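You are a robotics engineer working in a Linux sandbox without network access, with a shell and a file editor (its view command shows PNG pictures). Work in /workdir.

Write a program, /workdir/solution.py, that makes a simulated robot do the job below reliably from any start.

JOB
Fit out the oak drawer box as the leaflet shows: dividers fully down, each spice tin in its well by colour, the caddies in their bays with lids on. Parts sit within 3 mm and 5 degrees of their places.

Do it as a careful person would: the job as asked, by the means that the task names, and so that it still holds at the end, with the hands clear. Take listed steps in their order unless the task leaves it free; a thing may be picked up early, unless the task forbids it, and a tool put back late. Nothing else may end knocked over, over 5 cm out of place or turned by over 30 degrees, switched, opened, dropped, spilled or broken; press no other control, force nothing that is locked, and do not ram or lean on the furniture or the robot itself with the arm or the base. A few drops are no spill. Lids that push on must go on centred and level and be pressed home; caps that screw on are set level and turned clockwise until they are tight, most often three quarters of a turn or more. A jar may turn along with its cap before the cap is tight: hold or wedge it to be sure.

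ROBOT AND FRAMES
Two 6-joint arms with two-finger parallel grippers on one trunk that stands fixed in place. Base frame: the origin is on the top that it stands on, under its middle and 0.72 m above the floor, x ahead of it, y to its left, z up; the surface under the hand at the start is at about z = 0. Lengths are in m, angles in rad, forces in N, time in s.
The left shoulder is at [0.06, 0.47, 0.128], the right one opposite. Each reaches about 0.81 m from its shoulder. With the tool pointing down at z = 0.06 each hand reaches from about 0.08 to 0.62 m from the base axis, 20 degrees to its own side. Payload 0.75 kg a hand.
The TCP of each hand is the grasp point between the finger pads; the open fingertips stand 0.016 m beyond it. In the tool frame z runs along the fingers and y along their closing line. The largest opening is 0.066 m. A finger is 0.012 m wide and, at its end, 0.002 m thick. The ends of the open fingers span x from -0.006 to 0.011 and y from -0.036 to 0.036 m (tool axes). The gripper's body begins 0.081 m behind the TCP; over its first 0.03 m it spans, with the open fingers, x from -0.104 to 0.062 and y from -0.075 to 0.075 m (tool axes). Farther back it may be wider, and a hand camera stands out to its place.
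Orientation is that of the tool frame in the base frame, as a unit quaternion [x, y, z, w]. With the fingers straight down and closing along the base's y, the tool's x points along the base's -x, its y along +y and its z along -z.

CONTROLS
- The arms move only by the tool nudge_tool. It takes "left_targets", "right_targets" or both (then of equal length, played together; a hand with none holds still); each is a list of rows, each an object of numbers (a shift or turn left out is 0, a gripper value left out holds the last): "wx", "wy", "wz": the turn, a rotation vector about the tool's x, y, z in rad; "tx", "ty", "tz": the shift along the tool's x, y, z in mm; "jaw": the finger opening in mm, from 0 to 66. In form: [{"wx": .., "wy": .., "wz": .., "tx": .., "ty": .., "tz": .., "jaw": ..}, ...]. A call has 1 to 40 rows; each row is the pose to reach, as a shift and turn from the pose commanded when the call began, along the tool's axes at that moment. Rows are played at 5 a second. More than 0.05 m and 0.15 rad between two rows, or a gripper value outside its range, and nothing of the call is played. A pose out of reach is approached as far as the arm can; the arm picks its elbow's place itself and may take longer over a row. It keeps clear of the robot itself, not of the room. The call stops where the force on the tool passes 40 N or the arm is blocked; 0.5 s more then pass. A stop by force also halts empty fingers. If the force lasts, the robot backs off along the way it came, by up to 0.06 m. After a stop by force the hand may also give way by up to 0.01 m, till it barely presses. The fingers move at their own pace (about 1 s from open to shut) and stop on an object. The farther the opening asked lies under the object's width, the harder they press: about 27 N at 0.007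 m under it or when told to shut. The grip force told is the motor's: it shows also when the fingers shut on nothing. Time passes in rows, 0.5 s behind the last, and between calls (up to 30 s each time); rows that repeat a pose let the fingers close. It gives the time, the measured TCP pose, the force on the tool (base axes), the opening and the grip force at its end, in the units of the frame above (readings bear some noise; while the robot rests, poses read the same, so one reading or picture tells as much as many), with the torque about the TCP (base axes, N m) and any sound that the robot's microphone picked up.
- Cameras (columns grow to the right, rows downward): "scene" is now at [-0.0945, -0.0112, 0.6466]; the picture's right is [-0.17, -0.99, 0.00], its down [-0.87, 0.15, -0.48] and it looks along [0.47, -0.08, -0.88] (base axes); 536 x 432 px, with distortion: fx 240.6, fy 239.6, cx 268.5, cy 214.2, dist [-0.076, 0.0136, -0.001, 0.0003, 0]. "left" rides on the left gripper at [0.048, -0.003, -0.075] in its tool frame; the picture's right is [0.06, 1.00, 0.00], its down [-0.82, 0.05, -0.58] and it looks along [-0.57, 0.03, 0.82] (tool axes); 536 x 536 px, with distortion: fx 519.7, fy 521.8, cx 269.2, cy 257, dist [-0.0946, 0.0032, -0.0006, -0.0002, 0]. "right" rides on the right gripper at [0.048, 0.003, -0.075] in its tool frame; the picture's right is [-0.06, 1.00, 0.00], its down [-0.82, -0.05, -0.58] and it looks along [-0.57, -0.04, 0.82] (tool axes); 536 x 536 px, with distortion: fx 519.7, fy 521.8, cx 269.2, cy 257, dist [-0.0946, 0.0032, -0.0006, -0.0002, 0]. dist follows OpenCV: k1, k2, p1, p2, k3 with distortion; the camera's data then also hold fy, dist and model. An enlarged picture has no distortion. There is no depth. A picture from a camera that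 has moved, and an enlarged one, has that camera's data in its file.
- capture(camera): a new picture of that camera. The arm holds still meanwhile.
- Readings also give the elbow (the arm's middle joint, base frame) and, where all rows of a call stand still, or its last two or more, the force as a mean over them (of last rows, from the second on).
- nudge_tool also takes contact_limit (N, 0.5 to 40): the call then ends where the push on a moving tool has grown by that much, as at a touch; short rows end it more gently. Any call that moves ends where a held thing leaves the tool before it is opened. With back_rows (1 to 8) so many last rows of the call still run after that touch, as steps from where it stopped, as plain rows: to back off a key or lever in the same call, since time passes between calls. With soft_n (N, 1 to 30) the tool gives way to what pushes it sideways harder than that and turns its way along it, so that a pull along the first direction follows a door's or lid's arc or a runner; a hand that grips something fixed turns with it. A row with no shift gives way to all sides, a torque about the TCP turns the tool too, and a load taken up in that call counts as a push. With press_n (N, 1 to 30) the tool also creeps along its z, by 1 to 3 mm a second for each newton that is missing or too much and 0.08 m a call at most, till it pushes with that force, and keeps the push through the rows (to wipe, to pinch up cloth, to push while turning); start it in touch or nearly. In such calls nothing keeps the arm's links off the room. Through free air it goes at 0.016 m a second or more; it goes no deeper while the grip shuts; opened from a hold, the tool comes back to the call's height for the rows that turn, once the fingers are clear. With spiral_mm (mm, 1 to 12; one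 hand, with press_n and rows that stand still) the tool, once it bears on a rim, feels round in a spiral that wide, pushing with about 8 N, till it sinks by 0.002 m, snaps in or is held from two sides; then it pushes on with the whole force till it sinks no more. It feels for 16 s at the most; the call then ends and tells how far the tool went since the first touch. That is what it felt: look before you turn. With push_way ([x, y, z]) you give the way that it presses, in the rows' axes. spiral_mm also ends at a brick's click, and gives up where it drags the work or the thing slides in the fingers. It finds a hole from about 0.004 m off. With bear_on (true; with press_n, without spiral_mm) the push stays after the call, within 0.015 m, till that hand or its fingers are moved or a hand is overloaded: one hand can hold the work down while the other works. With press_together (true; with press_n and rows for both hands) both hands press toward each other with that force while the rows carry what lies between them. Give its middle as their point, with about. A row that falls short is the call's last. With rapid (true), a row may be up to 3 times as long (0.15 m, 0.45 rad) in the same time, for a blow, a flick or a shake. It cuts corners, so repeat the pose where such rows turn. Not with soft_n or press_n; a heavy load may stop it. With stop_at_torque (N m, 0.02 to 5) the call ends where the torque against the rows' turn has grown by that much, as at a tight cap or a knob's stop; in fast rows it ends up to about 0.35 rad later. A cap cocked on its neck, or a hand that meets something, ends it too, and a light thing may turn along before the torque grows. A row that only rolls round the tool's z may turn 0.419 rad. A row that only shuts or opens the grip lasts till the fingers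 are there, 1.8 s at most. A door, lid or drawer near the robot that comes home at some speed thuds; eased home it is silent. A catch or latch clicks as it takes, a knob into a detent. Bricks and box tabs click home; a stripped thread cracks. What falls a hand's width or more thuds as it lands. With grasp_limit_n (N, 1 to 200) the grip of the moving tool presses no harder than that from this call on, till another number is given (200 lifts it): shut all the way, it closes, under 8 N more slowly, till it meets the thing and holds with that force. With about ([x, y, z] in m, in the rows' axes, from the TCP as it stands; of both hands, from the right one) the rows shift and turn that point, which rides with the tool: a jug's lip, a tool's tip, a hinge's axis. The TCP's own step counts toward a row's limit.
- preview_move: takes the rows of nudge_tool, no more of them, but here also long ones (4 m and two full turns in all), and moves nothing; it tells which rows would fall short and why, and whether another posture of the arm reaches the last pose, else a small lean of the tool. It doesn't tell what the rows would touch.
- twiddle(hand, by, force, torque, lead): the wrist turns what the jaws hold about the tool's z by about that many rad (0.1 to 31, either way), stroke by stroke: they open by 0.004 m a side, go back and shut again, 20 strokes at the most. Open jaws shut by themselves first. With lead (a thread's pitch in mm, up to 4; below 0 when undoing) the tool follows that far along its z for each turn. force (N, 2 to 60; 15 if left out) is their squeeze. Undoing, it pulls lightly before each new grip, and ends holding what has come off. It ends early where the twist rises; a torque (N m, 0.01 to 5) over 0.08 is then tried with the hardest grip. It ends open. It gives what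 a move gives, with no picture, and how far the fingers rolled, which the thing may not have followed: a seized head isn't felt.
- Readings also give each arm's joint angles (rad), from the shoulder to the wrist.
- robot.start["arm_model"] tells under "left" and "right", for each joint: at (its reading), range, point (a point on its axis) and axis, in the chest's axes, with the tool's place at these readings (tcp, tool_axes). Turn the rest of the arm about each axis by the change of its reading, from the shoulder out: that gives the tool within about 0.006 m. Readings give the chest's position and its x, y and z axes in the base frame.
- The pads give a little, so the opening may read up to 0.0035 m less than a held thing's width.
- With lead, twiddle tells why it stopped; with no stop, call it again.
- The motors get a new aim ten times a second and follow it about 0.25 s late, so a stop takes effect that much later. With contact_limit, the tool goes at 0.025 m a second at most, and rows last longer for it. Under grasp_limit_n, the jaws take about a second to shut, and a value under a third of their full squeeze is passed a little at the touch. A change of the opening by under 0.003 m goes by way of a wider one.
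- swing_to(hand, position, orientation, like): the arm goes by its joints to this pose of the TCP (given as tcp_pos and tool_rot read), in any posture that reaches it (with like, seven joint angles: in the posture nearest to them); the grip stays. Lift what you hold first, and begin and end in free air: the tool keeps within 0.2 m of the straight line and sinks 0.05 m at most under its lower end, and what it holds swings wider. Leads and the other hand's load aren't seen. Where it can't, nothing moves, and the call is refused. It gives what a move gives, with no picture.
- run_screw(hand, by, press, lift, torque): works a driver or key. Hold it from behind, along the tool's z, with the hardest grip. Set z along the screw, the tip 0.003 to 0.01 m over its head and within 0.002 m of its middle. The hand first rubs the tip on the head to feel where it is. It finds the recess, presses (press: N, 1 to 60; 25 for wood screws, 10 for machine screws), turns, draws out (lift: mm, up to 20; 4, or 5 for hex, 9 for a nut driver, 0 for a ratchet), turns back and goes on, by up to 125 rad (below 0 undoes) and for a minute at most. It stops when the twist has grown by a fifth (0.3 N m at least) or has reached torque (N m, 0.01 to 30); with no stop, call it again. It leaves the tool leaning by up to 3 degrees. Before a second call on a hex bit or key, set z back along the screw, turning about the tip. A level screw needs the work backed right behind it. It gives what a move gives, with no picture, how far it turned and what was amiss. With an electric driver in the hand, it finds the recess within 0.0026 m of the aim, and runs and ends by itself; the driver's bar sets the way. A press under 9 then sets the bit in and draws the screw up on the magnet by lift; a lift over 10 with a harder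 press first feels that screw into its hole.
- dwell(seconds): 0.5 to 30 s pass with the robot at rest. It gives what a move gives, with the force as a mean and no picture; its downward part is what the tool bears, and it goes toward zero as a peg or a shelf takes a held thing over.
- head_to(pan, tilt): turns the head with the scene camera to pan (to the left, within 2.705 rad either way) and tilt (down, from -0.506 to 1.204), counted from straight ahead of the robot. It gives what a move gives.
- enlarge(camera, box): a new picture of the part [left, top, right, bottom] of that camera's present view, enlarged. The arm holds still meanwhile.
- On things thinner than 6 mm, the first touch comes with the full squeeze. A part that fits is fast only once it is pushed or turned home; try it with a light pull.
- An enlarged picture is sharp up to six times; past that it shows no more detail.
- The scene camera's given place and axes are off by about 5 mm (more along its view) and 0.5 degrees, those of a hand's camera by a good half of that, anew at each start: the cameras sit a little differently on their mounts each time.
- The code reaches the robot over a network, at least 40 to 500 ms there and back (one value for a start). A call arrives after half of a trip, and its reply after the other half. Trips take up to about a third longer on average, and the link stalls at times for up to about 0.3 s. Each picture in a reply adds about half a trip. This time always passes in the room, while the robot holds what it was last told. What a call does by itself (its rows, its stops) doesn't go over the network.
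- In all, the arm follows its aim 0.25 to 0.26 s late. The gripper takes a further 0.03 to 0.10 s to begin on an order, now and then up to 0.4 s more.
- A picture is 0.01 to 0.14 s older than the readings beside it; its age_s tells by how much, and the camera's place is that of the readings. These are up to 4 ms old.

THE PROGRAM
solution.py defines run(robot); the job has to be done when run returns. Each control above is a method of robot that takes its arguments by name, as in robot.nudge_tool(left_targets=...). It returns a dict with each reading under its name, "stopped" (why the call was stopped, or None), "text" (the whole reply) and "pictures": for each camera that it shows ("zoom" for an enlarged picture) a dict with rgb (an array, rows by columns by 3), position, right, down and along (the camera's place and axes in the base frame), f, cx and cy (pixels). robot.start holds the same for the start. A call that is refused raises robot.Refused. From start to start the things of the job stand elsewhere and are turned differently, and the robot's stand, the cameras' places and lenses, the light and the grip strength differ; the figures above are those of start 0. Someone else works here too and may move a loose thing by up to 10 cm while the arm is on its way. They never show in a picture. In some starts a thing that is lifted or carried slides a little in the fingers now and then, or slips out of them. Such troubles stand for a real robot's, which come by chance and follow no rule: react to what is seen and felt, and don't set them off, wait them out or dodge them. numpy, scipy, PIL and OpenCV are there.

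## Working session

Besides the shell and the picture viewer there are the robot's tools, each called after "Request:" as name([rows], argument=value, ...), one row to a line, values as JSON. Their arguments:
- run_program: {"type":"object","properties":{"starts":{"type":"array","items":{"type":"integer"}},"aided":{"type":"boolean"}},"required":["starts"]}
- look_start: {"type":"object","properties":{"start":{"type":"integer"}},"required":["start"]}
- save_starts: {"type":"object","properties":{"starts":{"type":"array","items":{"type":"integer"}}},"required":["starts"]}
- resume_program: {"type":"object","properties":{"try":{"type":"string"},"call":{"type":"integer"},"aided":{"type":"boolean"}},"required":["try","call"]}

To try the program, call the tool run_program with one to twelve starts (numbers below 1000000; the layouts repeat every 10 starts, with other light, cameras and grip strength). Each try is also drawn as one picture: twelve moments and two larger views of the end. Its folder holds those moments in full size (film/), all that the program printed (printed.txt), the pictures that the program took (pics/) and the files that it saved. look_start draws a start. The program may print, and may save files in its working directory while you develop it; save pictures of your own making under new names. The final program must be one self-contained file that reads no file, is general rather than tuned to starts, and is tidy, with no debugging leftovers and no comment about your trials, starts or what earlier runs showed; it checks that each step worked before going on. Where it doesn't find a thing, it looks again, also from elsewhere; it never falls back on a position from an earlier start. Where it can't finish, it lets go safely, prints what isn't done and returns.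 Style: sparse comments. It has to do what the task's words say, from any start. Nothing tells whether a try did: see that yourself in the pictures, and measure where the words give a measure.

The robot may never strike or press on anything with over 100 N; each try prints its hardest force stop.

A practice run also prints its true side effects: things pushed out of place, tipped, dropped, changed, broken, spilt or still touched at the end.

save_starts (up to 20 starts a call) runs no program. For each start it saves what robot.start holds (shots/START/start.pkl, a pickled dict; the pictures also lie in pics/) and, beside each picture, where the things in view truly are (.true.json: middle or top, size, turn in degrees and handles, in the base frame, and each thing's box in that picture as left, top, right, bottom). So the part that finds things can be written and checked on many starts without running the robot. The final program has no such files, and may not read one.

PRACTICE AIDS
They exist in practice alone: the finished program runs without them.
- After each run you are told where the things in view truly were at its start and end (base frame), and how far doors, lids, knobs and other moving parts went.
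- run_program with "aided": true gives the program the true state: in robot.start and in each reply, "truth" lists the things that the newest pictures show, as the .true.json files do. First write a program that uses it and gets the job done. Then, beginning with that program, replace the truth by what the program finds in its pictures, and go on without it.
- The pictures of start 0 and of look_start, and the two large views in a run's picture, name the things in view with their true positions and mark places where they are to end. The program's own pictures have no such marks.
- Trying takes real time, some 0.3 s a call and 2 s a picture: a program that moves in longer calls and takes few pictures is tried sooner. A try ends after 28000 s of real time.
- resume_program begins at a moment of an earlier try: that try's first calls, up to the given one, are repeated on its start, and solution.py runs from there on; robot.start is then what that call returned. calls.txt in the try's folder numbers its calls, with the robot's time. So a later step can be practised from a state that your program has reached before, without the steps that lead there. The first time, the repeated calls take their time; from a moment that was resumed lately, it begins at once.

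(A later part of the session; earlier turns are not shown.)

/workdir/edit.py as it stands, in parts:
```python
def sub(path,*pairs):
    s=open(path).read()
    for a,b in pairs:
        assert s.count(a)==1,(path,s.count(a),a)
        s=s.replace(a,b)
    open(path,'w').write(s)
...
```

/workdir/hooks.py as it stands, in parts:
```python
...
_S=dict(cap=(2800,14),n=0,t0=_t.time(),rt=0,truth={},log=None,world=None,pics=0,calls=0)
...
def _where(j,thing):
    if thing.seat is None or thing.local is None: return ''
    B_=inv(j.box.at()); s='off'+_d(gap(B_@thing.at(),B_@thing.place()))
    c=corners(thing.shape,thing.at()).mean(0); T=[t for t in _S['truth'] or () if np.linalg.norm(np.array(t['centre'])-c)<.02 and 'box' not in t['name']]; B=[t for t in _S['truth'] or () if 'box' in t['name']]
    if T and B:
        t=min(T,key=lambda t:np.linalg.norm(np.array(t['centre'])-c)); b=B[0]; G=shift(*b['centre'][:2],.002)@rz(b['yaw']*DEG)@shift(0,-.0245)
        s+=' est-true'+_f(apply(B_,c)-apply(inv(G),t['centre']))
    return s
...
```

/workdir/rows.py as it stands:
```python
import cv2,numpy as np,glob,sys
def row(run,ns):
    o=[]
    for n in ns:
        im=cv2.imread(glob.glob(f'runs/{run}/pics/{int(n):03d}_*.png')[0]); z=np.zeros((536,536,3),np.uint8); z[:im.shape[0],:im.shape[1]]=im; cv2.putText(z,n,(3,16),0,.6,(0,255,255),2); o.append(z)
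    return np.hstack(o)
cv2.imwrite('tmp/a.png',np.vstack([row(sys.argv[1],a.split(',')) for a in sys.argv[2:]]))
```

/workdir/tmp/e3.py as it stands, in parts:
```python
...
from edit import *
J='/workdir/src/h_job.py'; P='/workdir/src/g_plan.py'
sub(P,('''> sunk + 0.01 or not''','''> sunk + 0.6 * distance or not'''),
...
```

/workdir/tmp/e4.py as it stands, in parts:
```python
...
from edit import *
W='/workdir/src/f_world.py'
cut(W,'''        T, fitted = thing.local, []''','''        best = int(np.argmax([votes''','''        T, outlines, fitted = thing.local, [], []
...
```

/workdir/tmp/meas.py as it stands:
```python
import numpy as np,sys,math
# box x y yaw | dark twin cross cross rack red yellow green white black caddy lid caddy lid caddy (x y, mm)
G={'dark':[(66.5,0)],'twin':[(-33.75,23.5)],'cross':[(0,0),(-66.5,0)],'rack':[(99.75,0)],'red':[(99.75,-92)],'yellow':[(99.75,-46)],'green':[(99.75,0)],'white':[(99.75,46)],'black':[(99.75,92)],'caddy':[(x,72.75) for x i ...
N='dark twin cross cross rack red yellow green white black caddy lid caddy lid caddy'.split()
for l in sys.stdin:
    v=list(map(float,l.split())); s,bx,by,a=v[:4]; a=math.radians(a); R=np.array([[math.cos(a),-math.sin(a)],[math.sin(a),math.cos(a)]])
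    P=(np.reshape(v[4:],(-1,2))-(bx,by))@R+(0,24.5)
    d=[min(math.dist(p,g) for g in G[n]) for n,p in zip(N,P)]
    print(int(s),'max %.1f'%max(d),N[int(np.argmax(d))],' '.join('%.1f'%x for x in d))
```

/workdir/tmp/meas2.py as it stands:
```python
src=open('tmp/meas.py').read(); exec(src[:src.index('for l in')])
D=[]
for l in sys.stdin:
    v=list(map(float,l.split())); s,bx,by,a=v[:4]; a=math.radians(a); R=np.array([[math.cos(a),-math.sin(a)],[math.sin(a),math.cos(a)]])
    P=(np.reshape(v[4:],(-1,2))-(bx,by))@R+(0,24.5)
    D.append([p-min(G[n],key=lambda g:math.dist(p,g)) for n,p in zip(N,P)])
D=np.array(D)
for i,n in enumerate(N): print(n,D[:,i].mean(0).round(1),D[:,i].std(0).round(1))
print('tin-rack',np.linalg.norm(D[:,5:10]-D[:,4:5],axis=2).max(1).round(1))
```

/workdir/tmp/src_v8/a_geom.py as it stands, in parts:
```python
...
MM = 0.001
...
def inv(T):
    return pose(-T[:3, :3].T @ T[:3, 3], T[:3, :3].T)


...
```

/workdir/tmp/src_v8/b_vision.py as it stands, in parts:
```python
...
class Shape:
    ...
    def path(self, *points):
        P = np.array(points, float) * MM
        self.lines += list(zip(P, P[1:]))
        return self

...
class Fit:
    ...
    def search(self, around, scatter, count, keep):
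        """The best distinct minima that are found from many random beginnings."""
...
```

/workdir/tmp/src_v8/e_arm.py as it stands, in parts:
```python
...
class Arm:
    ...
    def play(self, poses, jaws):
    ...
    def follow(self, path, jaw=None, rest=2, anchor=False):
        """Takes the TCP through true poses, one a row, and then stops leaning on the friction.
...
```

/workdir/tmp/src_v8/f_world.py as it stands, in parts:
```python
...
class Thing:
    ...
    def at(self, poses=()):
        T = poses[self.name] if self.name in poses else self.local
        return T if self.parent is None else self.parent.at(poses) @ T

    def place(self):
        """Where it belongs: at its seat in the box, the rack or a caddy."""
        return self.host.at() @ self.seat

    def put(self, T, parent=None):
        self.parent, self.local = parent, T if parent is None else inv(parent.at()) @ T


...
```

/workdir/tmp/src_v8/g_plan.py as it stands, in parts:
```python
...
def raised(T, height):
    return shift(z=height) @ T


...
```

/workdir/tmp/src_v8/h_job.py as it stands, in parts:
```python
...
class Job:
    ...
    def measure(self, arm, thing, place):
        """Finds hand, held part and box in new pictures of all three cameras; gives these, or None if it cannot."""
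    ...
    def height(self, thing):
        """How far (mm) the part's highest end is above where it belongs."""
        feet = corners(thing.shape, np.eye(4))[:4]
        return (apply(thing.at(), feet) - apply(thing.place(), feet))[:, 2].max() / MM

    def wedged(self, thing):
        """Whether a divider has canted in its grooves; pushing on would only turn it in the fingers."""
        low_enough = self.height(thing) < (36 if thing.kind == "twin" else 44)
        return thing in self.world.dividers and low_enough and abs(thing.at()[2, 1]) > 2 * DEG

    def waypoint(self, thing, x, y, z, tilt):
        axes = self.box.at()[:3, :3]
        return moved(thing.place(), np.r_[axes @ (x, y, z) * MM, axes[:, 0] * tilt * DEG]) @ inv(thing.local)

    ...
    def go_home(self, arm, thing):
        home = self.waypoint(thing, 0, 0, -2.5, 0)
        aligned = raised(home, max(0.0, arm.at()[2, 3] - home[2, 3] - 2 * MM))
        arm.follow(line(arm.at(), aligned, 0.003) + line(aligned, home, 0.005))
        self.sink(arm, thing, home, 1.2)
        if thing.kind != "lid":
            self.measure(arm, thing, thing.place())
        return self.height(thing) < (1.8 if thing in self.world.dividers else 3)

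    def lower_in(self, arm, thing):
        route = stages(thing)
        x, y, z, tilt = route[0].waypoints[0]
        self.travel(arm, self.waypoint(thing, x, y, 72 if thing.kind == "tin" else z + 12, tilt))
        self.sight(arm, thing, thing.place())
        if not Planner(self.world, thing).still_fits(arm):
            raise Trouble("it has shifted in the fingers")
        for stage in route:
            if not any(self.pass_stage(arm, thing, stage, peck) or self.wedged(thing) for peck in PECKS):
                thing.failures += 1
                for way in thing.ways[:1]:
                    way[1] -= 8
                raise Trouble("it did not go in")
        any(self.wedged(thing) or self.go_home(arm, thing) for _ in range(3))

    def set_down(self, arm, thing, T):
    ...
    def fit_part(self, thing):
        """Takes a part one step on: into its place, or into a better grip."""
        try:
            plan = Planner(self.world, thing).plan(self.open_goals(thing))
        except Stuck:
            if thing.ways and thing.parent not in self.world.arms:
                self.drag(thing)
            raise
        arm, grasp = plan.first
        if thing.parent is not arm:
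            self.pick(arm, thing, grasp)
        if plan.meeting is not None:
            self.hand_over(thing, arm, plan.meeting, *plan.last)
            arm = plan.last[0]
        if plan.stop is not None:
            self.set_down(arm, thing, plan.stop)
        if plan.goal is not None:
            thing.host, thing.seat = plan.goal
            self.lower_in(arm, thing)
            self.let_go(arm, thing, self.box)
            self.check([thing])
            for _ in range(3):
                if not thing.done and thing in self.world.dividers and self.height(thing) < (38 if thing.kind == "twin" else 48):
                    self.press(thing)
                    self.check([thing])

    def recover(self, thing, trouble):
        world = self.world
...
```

View /workdir/start0/pics/000_scene.png

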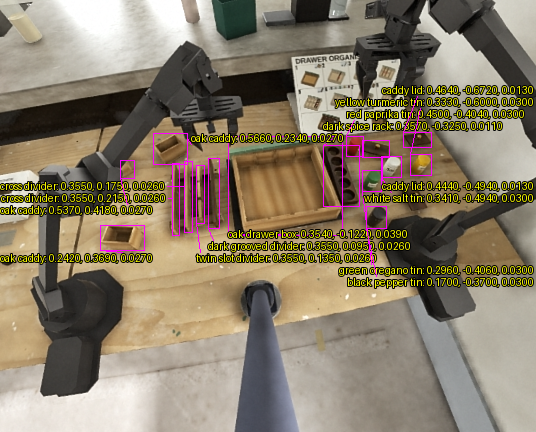

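```bash
cd /workdir; sed -i 's/24\.5/25/' tmp/meas.py tmp/meas2.py; sed -i 's/-\.0245/-.025/' hooks.py pre.py; grep -l "CHECK red tin True" runs/02*/log.txt | tr '\n' ' '; r=$(grep -l "CHECK red tin True" runs/02[23]*/log.txt | tail -1); echo $r; awk '/PLAN rack/{p=1} /PLAN yellow/{p=0} p' $r | grep -v "fit \|grip 66" | cut -c1-150
```

```text
runs/020_start50/log.txt runs/020_start52/log.txt runs/020_start55/log.txt runs/020_start56/log.txt runs/020_start57/log.txt runs/022_start55/log.txt runs/022_start59/log.txt runs/022_start71/log.txt runs/022_start73/log.txt runs/022_start74/log.txt runs/022_start78/log.txt runs/024_start82/log.txt runs/024_start87/log.txt runs/024_start88/log.txt runs/022_start78/log.txt
 203 PLAN rack R(0,0,6|-0)   cost 0.7 0.0s real 324 robot 391
 206     r MOVE 13 err (0.6 -0.6 0.3)(-0.0 0.2 -0.0) q (-3 3 -5 0 5 -2) F (1 1 0) w65.9
 208     r move 6 err (0.0 -0.4 0.0)(-0.0 0.2 0.2) q (-2 1 -1 1 3 -5) F (0 -1 -0) w65.9
 209     r move 4 err (-0.5 -0.5 -0.7)(-0.1 0.1 0.2) q (-0 2 1 -2 1 -3) F (0 0 -1) w65.9
 210     r grip 40.0 -> 49.5  32N
 212     r MOVE 31 err (-0.5 -0.4 -0.7)(0.0 0.2 0.0) q (-1 -0 3 3 -1 -2) F (-0 -0 -2) w49.5
 215   MEAS off(-2.9 2.4 74.5)(2.1 -0.0 0.0) est-true(-0.1 0.4 -0.5)
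 216     r move 3 err (0.0 -0.7 -0.7)(-0.2 0.1 0.1) q (-1 2 -0 -0 3 -2) F (-1 -2 -2) w49.5
 217     r move 12 err (0.2 -1.7 1.4)(-0.2 0.1 0.1) q (-2 -4 1 -0 6 -4) F (-1 -1 1) w49.5
 217   STAGE 54 0,0 ok off(-3.3 -0.7 48.4)(0.7 -0.0 0.1) 
 218     r move 3 err (2.1 -1.0 1.2)(0.0 -0.2 0.1) q (-4 -3 -0 -4 1 -4) F (2 -3 -4) w49.5
 219     r move 1 err (2.1 -1.0 0.3)(-0.1 -0.2 0.1) q (-4 -0 -1 -3 1 -5) F (2 0 -1) w49.5
 220     r move 1 err (2.1 -1.0 0.2)(-0.1 -0.2 0.1) q (-4 -0 -1 -3 1 -4) F (2 0 -0) w49.5
 221     r move 5 err (2.0 -0.3 0.6)(0.0 -0.2 0.2) q (-3 -0 -2 -4 -0 -4) F (2 0 -1) w49.5
 224   MEAS off(1.0 -0.3 28.1)(-0.4 -1.1 0.1) est-true(0.3 0.9 0.1)
 224   STAGE 40 0,0 ok off(1.0 -0.3 28.1)(-0.4 -1.1 0.1) 
 225     r move 7 err (0.4 0.4 2.2)(0.0 0.2 0.2) q (-2 -2 -6 3 9 -7) F (1 2 7) w49.5
 228   SEARCH rack 63 q0.36
 228   MEAS off(0.6 -0.9 0.1)(0.3 -0.3 -0.2) est-true(1.1 0.4 0.1)
 228   STAGE 0 0,0 ok
 230     r grip 57.0 -> 56.6  0N
 232     r move 41 err (0.8 0.4 0.3)(0.1 -0.1 0.0) q (1 1 -1 3 -1 0) F (2 -0 0) w56.6
 236   CHECK rack True off(0.6 -0.8 0.0)(0.0 0.0 0.1) est-true(1.1 0.4 0.0)
 236 PLAN black tin R(0,0,38|20)   cost 1.1 2.1s real 390 robot 457
 239     r MOVE 22 err (-0.5 -0.1 -0.7)(0.0 0.0 0.1) q (-0 0 3 -0 -2 -1) F (-1 0 -1) w65.5
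 241     r move 3 err (-1.0 0.1 0.5)(0.1 0.1 -0.1) q (-2 -2 1 1 4 -1) F (1 1 -0) w61.6
 242     r move 4 err (-0.2 0.5 -0.1)(0.0 0.2 -0.3) q (0 2 -1 2 2 4) F (1 -1 -0) w61.6
 243     r grip 28.0 -> 38.6  33N
 245     r MOVE 29 err (-0.2 -1.0 0.2)(0.1 0.1 0.1) q (-2 -3 3 1 0 -4) F (-2 -2 -2) w38.6
 248   MEAS off(-0.4 1.0 73.8)(0.6 0.3 0.1) est-true(0.2 0.5 -1.2)
 249     r move 7 err (-0.5 -0.3 0.2)(0.1 0.0 0.1) q (-0 -3 3 1 -1 -2) F (-1 -1 -1) w38.6
 250     r move 4 err (0.8 0.2 -0.4)(-0.2 -0.1 0.0) q (0 4 -4 -3 2 1) F (1 0 -0) w38.6
 250   STAGE 22 0,0 ok off(-0.8 -0.2 16.6)(0.2 0.1 0.0) 
 251     r move 5 err (0.3 0.4 2.1)(0.0 0.1 0.1) q (-0 -2 -5 1 7 -1) F (-0 -2 6) w38.6
 254   MEAS off(0.1 -0.7 -0.1)(-0.1 -0.3 -0.1) est-true(0.2 -0.1 -0.1)
 254   STAGE 0 0,0 ok
 256     r grip 45.0 -> 44.5  0N
 257     r move 35 err (-0.5 -0.2 -0.6)(0.0 -0.2 0.1) q (-4 -3 4 2 -2 -7) F (-0 -1 -1) w44.5
 261   CHECK black tin True off(0.3 -0.5 0.0)(0.0 0.0 -0.1) est-true(0.6 -0.0 0.0)
 261 PLAN white tin R(0,0,38|20)   cost 0.7 2.5s real 437 robot 507
 264     r MOVE 25 err (0.1 1.2 -0.9)(0.3 0.1 0.3) q (2 3 1 3 0 -4) F (0 0 -2) w65.5
 266     r move 3 err (-0.1 0.3 -0.7)(0.2 0.0 0.1) q (-0 2 1 2 -1 -3) F (1 -2 -0) w61.6
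 267     r move 4 err (-0.7 -0.0 0.3)(-0.1 0.1 0.1) q (1 -1 1 -2 2 -0) F (-0 1 -0) w61.6
 268     r grip 28.0 -> 38.2  33N
 270     r MOVE 36 err (-1.1 0.5 -0.7)(-0.0 0.2 0.2) q (2 2 1 2 -0 -2) F (1 3 -0) w38.2
 273   MEAS off(1.1 -0.7 66.4)(0.4 0.2 0.3) est-true(0.7 0.9 -0.6)
 274     r move 6 err (-0.7 -1.1 0.0)(-0.0 0.3 0.1) q (-2 -2 4 3 1 -4) F (-2 -3 -2) w38.2
 275     r move 4 err (-0.7 -0.4 -1.1)(-0.2 0.2 0.2) q (1 3 0 1 2 -2) F (1 0 0) w38.2
 275   STAGE 22 0,0 ok off(0.8 0.7 15.9)(0.2 -0.2 0.2) 
 276     r move 5 err (-0.3 0.1 2.3)(0.0 0.1 0.2) q (0 -2 -4 1 8 -3) F (-0 -2 0) w38.2
 279   MEAS off(-0.5 -0.9 0.2)(-0.2 0.5 0.3) est-true(0.5 1.1 0.2)
 279   STAGE 0 0,0 ok
 281     r grip 45.0 -> 45.2  0N
 282     r move 38 err (0.4 -1.1 0.3)(-0.3 -0.1 0.1) q (-0 1 -3 -5 -1 -3) F (2 0 1) w45.2
 286   CHECK white tin True off(0.5 -0.9 0.0)(0.0 0.0 0.3) est-true(1.2 1.0 0.0)
 286 PLAN green tin R(0,0,38|20)   cost 0.7 2.3s real 499 robot 560
 289     r MOVE 20 err (-0.5 -0.2 -0.4)(-0.1 0.1 0.0) q (0 -0 2 -1 -0 0) F (0 -1 -1) w65.9
 291     r move 3 err (-0.4 -0.1 -0.3)(0.2 0.1 0.0) q (-2 1 1 2 0 -4) F (-1 1 -0) w62.0
 292     r move 4 err (0.3 -0.1 -0.1)(-0.1 0.2 0.2) q (1 3 -3 -2 3 -1) F (1 0 -1) w62.0
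 293     r grip 28.0 -> 38.6  33N
 295     r MOVE 32 err (0.1 -0.2 -0.8)(-0.1 0.1 0.1) q (-0 2 0 -0 0 -3) F (-1 -1 -1) w38.6
 298   MEAS off(0.8 0.1 72.0)(0.5 -0.8 0.1) est-true(0.4 1.0 -1.0)
 299     r move 7 err (0.4 0.5 0.6)(-0.1 0.1 -0.1) q (-1 3 -7 1 6 1) F (1 2 -1) w38.6
 300     r move 4 err (0.4 0.0 0.4)(-0.0 -0.1 -0.2) q (-1 -0 -1 -0 1 4) F (2 2 -1) w38.6
 300   STAGE 22 0,0 ok off(-0.4 -0.1 17.3)(0.0 0.1 -0.2) 
 301     r move 5 err (0.3 -0.2 1.9)(0.0 0.1 0.2) q (-1 -2 -4 -0 6 -5) F (-0 0 3) w38.6
 304   MEAS off(-1.1 -0.5 -0.1)(-0.4 0.9 0.3) est-true(0.3 1.0 -0.2)
 304   STAGE 0 0,0 ok
 306     r grip 45.0 -> 45.6  0N
 308     r move 43 err (0.6 0.2 -0.7)(-0.3 -0.2 0.1) q (6 -2 2 -4 -7 2) F (0 -0 -1) w45.6
 312   CHECK green tin True off(-0.5 -0.9 0.0)(0.0 0.0 0.2) est-true(0.4 0.4 0.0)
```

```bash
cd /workdir; cat > tmp/bias.py <<'E'
import re,glob,sys,numpy as np,collections
D=collections.defaultdict(list)
for f in sorted(sum([glob.glob(f'runs/{r}_*/log.txt') for r in sys.argv[1:]],[])):
    lay=int(f.split('start')[1].split('/')[0])%10; last=None; dy=.5*(int(f[5:8])<=30)
    for l in open(f):
        m=re.search(r'off\((.*?)\)\((.*?)\) est-true\((.*?)\)',l)
        if m: v=np.array(' '.join(m.groups()).split(),float); v[7]-=dy
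        if 'MEAS' in l: last=v if m else None
        c=re.search(r'CHECK (.*) True',l)
        if c and m and last is not None:
            k=[x for x in('divider','rack','tin','caddy','lid') if x in c.group(1)][0]
            D[k,lay if lay in(4,5,8) else 0].append(np.r_[last[:2],last[6:8],v[:2],v[6:8]]); last=None
for k,v in sorted(D.items()):
    v=np.array(v); f=lambda a:'%5.1f %5.1f ±%.1f %.1f'%(*v[:,a:a+2].mean(0),*v[:,a:a+2].std(0))
    print('%-16s'%str(k),'%3d'%len(v),'meas off',f(0),' e-t',f(2),'| check off',f(4),' e-t',f(6))
E
python tmp/bias.py 020 022 024 027 028 029
```

```text
('caddy', 0)      32 meas off   0.5   0.2 ±1.1 0.8  e-t   0.1   0.0 ±0.5 0.7 | check off   0.3   0.0 ±0.9 0.6  e-t   0.1   0.1 ±0.5 0.6
('caddy', 4)       3 meas off   0.1  -1.5 ±0.6 0.7  e-t  -0.3  -0.1 ±0.6 0.5 | check off  -0.4  -1.1 ±0.4 0.4  e-t  -0.5   0.2 ±0.4 0.3
('caddy', 5)       5 meas off  -0.2  -1.2 ±0.3 0.4  e-t   0.8   0.4 ±0.3 0.4 | check off  -0.2  -1.1 ±0.5 0.3  e-t   0.8   0.5 ±0.3 0.3
('caddy', 8)       6 meas off  -0.3  -0.8 ±0.7 0.4  e-t   0.1   0.3 ±0.7 0.2 | check off  -0.3  -0.8 ±0.6 0.5  e-t   0.0   0.2 ±0.4 0.4
('divider', 0)   100 meas off   0.1   0.3 ±0.5 0.5  e-t  -0.1   0.1 ±0.5 0.6 | check off   0.1   0.2 ±0.3 0.4  e-t  -0.0   0.2 ±0.5 0.6
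('divider', 4)    24 meas off   0.3   0.1 ±0.5 0.7  e-t   0.2   0.4 ±0.3 0.7 | check off  -0.2   0.2 ±0.4 0.7  e-t  -0.2   0.3 ±0.3 0.6
('divider', 5)    24 meas off  -0.7  -0.4 ±0.3 0.7  e-t   0.3  -0.1 ±0.3 0.8 | check off   0.1  -0.4 ±0.4 0.6  e-t   0.6   0.0 ±0.3 0.7
('divider', 8)    23 meas off  -0.8   0.2 ±0.4 0.5  e-t  -0.4   0.4 ±0.5 0.4 | check off  -0.0   0.5 ±0.5 0.7  e-t  -0.1   0.7 ±0.4 0.5
('lid', 0)        21 meas off  -0.3  -0.2 ±0.6 0.5  e-t   0.1   0.1 ±0.6 0.7 | check off  -0.4   0.1 ±0.5 0.5  e-t   0.2   0.0 ±0.5 0.5
('lid', 4)         2 meas off   0.2  -0.9 ±0.2 0.2  e-t  -0.5   0.2 ±0.1 0.2 | check off   0.5  -0.3 ±0.5 0.0  e-t  -0.4   0.4 ±0.2 0.5
('lid', 5)         3 meas off   0.2  -1.0 ±0.2 0.0  e-t   0.7   0.2 ±0.1 0.3 | check off  -0.2   0.3 ±0.7 0.1  e-t   1.0   0.4 ±0.1 0.2
('lid', 8)         4 meas off   0.2  -0.4 ±0.8 0.4  e-t   0.0   0.4 ±0.5 0.2 | check off   0.2  -0.6 ±0.6 0.5  e-t   0.0   0.8 ±0.5 0.2
('rack', 0)       24 meas off  -0.5   0.2 ±0.8 0.4  e-t  -0.1   0.1 ±0.5 0.6 | check off  -0.3   0.3 ±0.7 0.5  e-t   0.1   0.3 ±0.6 0.6
('rack', 4)        6 meas off   0.6   0.2 ±0.4 0.7  e-t  -0.0   1.0 ±0.3 0.4 | check off   0.4   0.1 ±0.6 0.6  e-t  -0.1   0.7 ±0.4 0.3
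('rack', 5)        6 meas off  -0.1  -0.2 ±0.6 0.7  e-t   0.8  -0.2 ±0.3 0.4 | check off  -0.3  -0.1 ±0.5 0.7  e-t   0.6  -0.0 ±0.2 0.2
('rack', 8)        5 meas off  -0.3   0.0 ±0.8 0.5  e-t   0.2  -0.0 ±0.8 0.2 | check off  -0.2   0.0 ±0.7 0.4  e-t   0.4  -0.0 ±0.7 0.1
('tin', 0)        54 meas off  -0.3  -0.1 ±0.7 0.6  e-t   0.3   0.1 ±0.6 0.6 | check off  -0.2  -0.1 ±0.5 0.6  e-t   0.3   0.1 ±0.5 0.5
('tin', 4)         7 meas off   0.2   0.1 ±0.8 0.8  e-t  -0.5   1.1 ±0.4 0.5 | check off  -0.0   0.3 ±0.4 0.7  e-t  -0.6   1.2 ±0.6 0.2
('tin', 5)        14 meas off  -0.6  -0.4 ±0.4 0.3  e-t   0.6   0.6 ±0.4 0.3 | check off  -0.6  -0.5 ±0.4 0.3  e-t   0.6   0.2 ±0.3 0.3
('tin', 8)        10 meas off  -0.5  -0.5 ±0.5 0.3  e-t  -0.2   0.2 ±0.4 0.4 | check off  -0.1  -0.6 ±0.5 0.4  e-t  -0.0   0.1 ±0.6 0.4
```

```bash
cd /workdir; ls runs/030_start209/pics | grep png | sed -n '34,75p' | tr '\n' ' '; sed -n '60,135p' runs/030_start209/calls.txt | awk '{printf "%s:%s:%s ",$1,$2,substr($4,1,3)}'
```

```text
095_right.png 096_zoom.png 097_zoom.png 102_right.png 103_zoom.png 104_zoom.png 111_right.png 112_zoom.png 113_zoom.png 118_right.png 119_zoom.png 120_zoom.png 126_right.png 127_zoom.png 128_zoom.png 135_right.png 136_zoom.png 137_zoom.png 143_right.png 144_zoom.png 145_zoom.png 148_zoom.png 149_zoom.png 150_zoom.png 151_zoom.png 154_right.png 155_zoom.png 156_zoom.png 161_right.png 162_zoom.png 163_zoom.png 171_right.png 172_zoom.png 173_zoom.png 177_right.png 178_zoom.png 179_zoom.png 184_right.png 185_zoom.png 186_zoom.png 192_right.png 193_zoom.png 60:107.4:swi 61:109.8:nud 62:109.9:cap 63:110.0:enl 64:110.2:cap 65:112.2:nud 66:114.4:nud 67:116.0:nud 68:117.6:nud 69:120.4:nud 70:129.0:nud 71:130.0:nud 72:131.4:nud 73:140.0:nud 74:145.6:nud 75:146.4:swi 76:146.5:cap 77:146.6:enl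 78:146.8:enl 79:149.1:nud 80:152.3:nud 81:153.7:nud 82:153.8:cap 83:153.9:enl 84:154.1:enl 85:156.6:nud 86:158.0:nud 87:161.2:nud 88:162.6:nud 89:164.0:nud 90:164.0:cap 91:164.2:enl 92:164.3:enl 93:166.6:nud 94:168.1:nud 95:171.3:nud 96:171.4:cap 97:171.5:enl 98:171.7:enl 99:174.1:nud 100:175.5:nud 101:178.7:nud 102:180.1:nud 103:180.2:cap 104:180.3:enl 105:180.5:enl 106:182.6:nud 107:184.0:nud 108:185.4:nud 109:188.6:nud 110:190.0:nud 111:190.1:cap 112:190.3:enl 113:190.4:enl 114:192.6:nud 115:194.0:nud 116:197.2:nud 117:198.6:nud 118:198.7:cap 119:198.8:enl 120:198.9:enl 121:207.9:nud 122:207.9:enl 123:208.1:enl 124:208.2:enl 125:208.4:enl 126:216.8:nud 127:217.7:swi 128:217.7:cap 129:217.9:enl 130:218.0:enl 131:220.0:nud 132:223.2:nud 133:224.6:nud 134:224.7:cap 135:224.9:enl 
```

```bash
cd /workdir; python rows.py 030_start209 95,96,97 143,144,145 161,162,163
```

```text
(no output)
```

View /workdir/tmp/a.png

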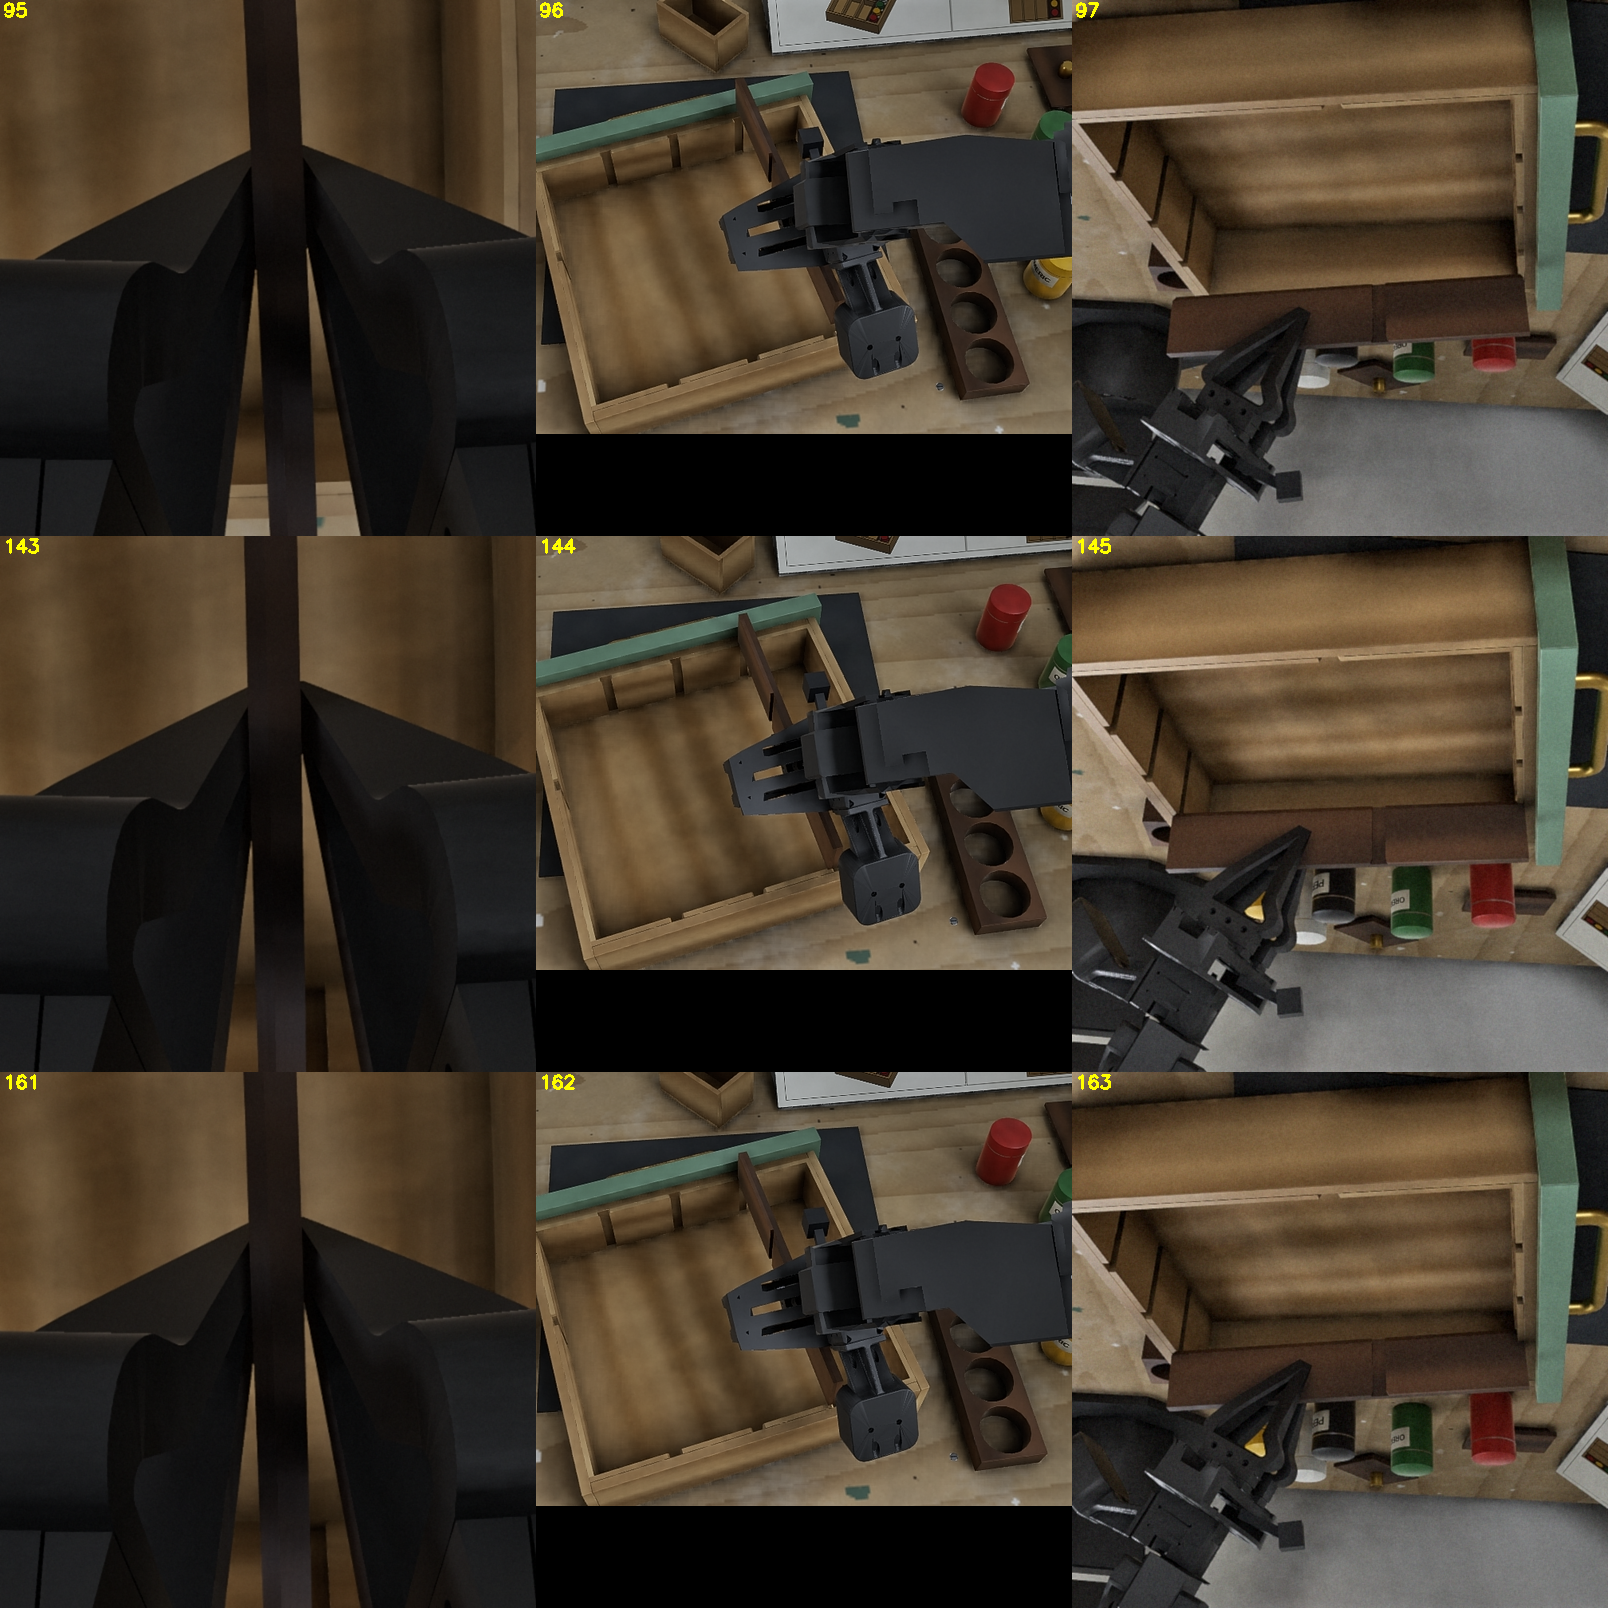

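```bash
cd /workdir; cat > tmp/e1.py <<'E'
import sys; sys.path.insert(0,'/workdir')
from edit import *
sub('src/f_world.py',('''    def put(self, T, parent=None):
''','''    def ideal(self):
        """Its place if the rack or caddy that it belongs in sat dead centre too."""
        return self.host.ideal() @ self.seat if self.host else self.at()

    def put(self, T, parent=None):
'''))
sub('src/h_job.py',("        home = self.waypoint(thing, 0, 0, -2.5, 0)\n","        home = raised(thing.ideal(), -2.5 * MM) @ inv(thing.local)\n"),
('''    def lower_in(self, arm, thing):
''','''    def centre(self, arm, thing):
        """Eases a seated part into the middle of its play."""
        for _ in range(2):
            if math.dist(thing.at()[:2, 3], thing.ideal()[:2, 3]) > 1.2 * MM and self.height(thing) < 3:
                H = thing.ideal() @ inv(thing.local)
                arm.follow([raised(arm.at(), 2 * MM)] + [raised(H, z * MM) for z in (4, 4, 1.5, -0.5)])
                self.measure(arm, thing, thing.place())

    def lower_in(self, arm, thing):
'''),
("""        any(self.wedged(thing) or self.go_home(arm, thing) for _ in range(3))
""","""        for _ in range(3):
            if self.wedged(thing) or self.go_home(arm, thing):
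                break
        if thing.kind in ("rack", "tin", "caddy"):
            self.centre(arm, thing)
"""))
sub('hooks.py',("B_@thing.place()))","B_@thing.ideal()))"))
E
python tmp/e1.py; cat >> inject.py <<'E'
UNTIL=None
def CHOOSE(w,rng): return [w.tins[i] for i in rng.permutation(5)[:2]]+[w.caddies[i] for i in rng.permutation(3)[:1]]+[w.lids[rng.integers(3)]]
EARLY=.6
_S['cap']=(5000,30)
E
./build.sh hooks.py inject.py
```

```text
2613 solution.py
```

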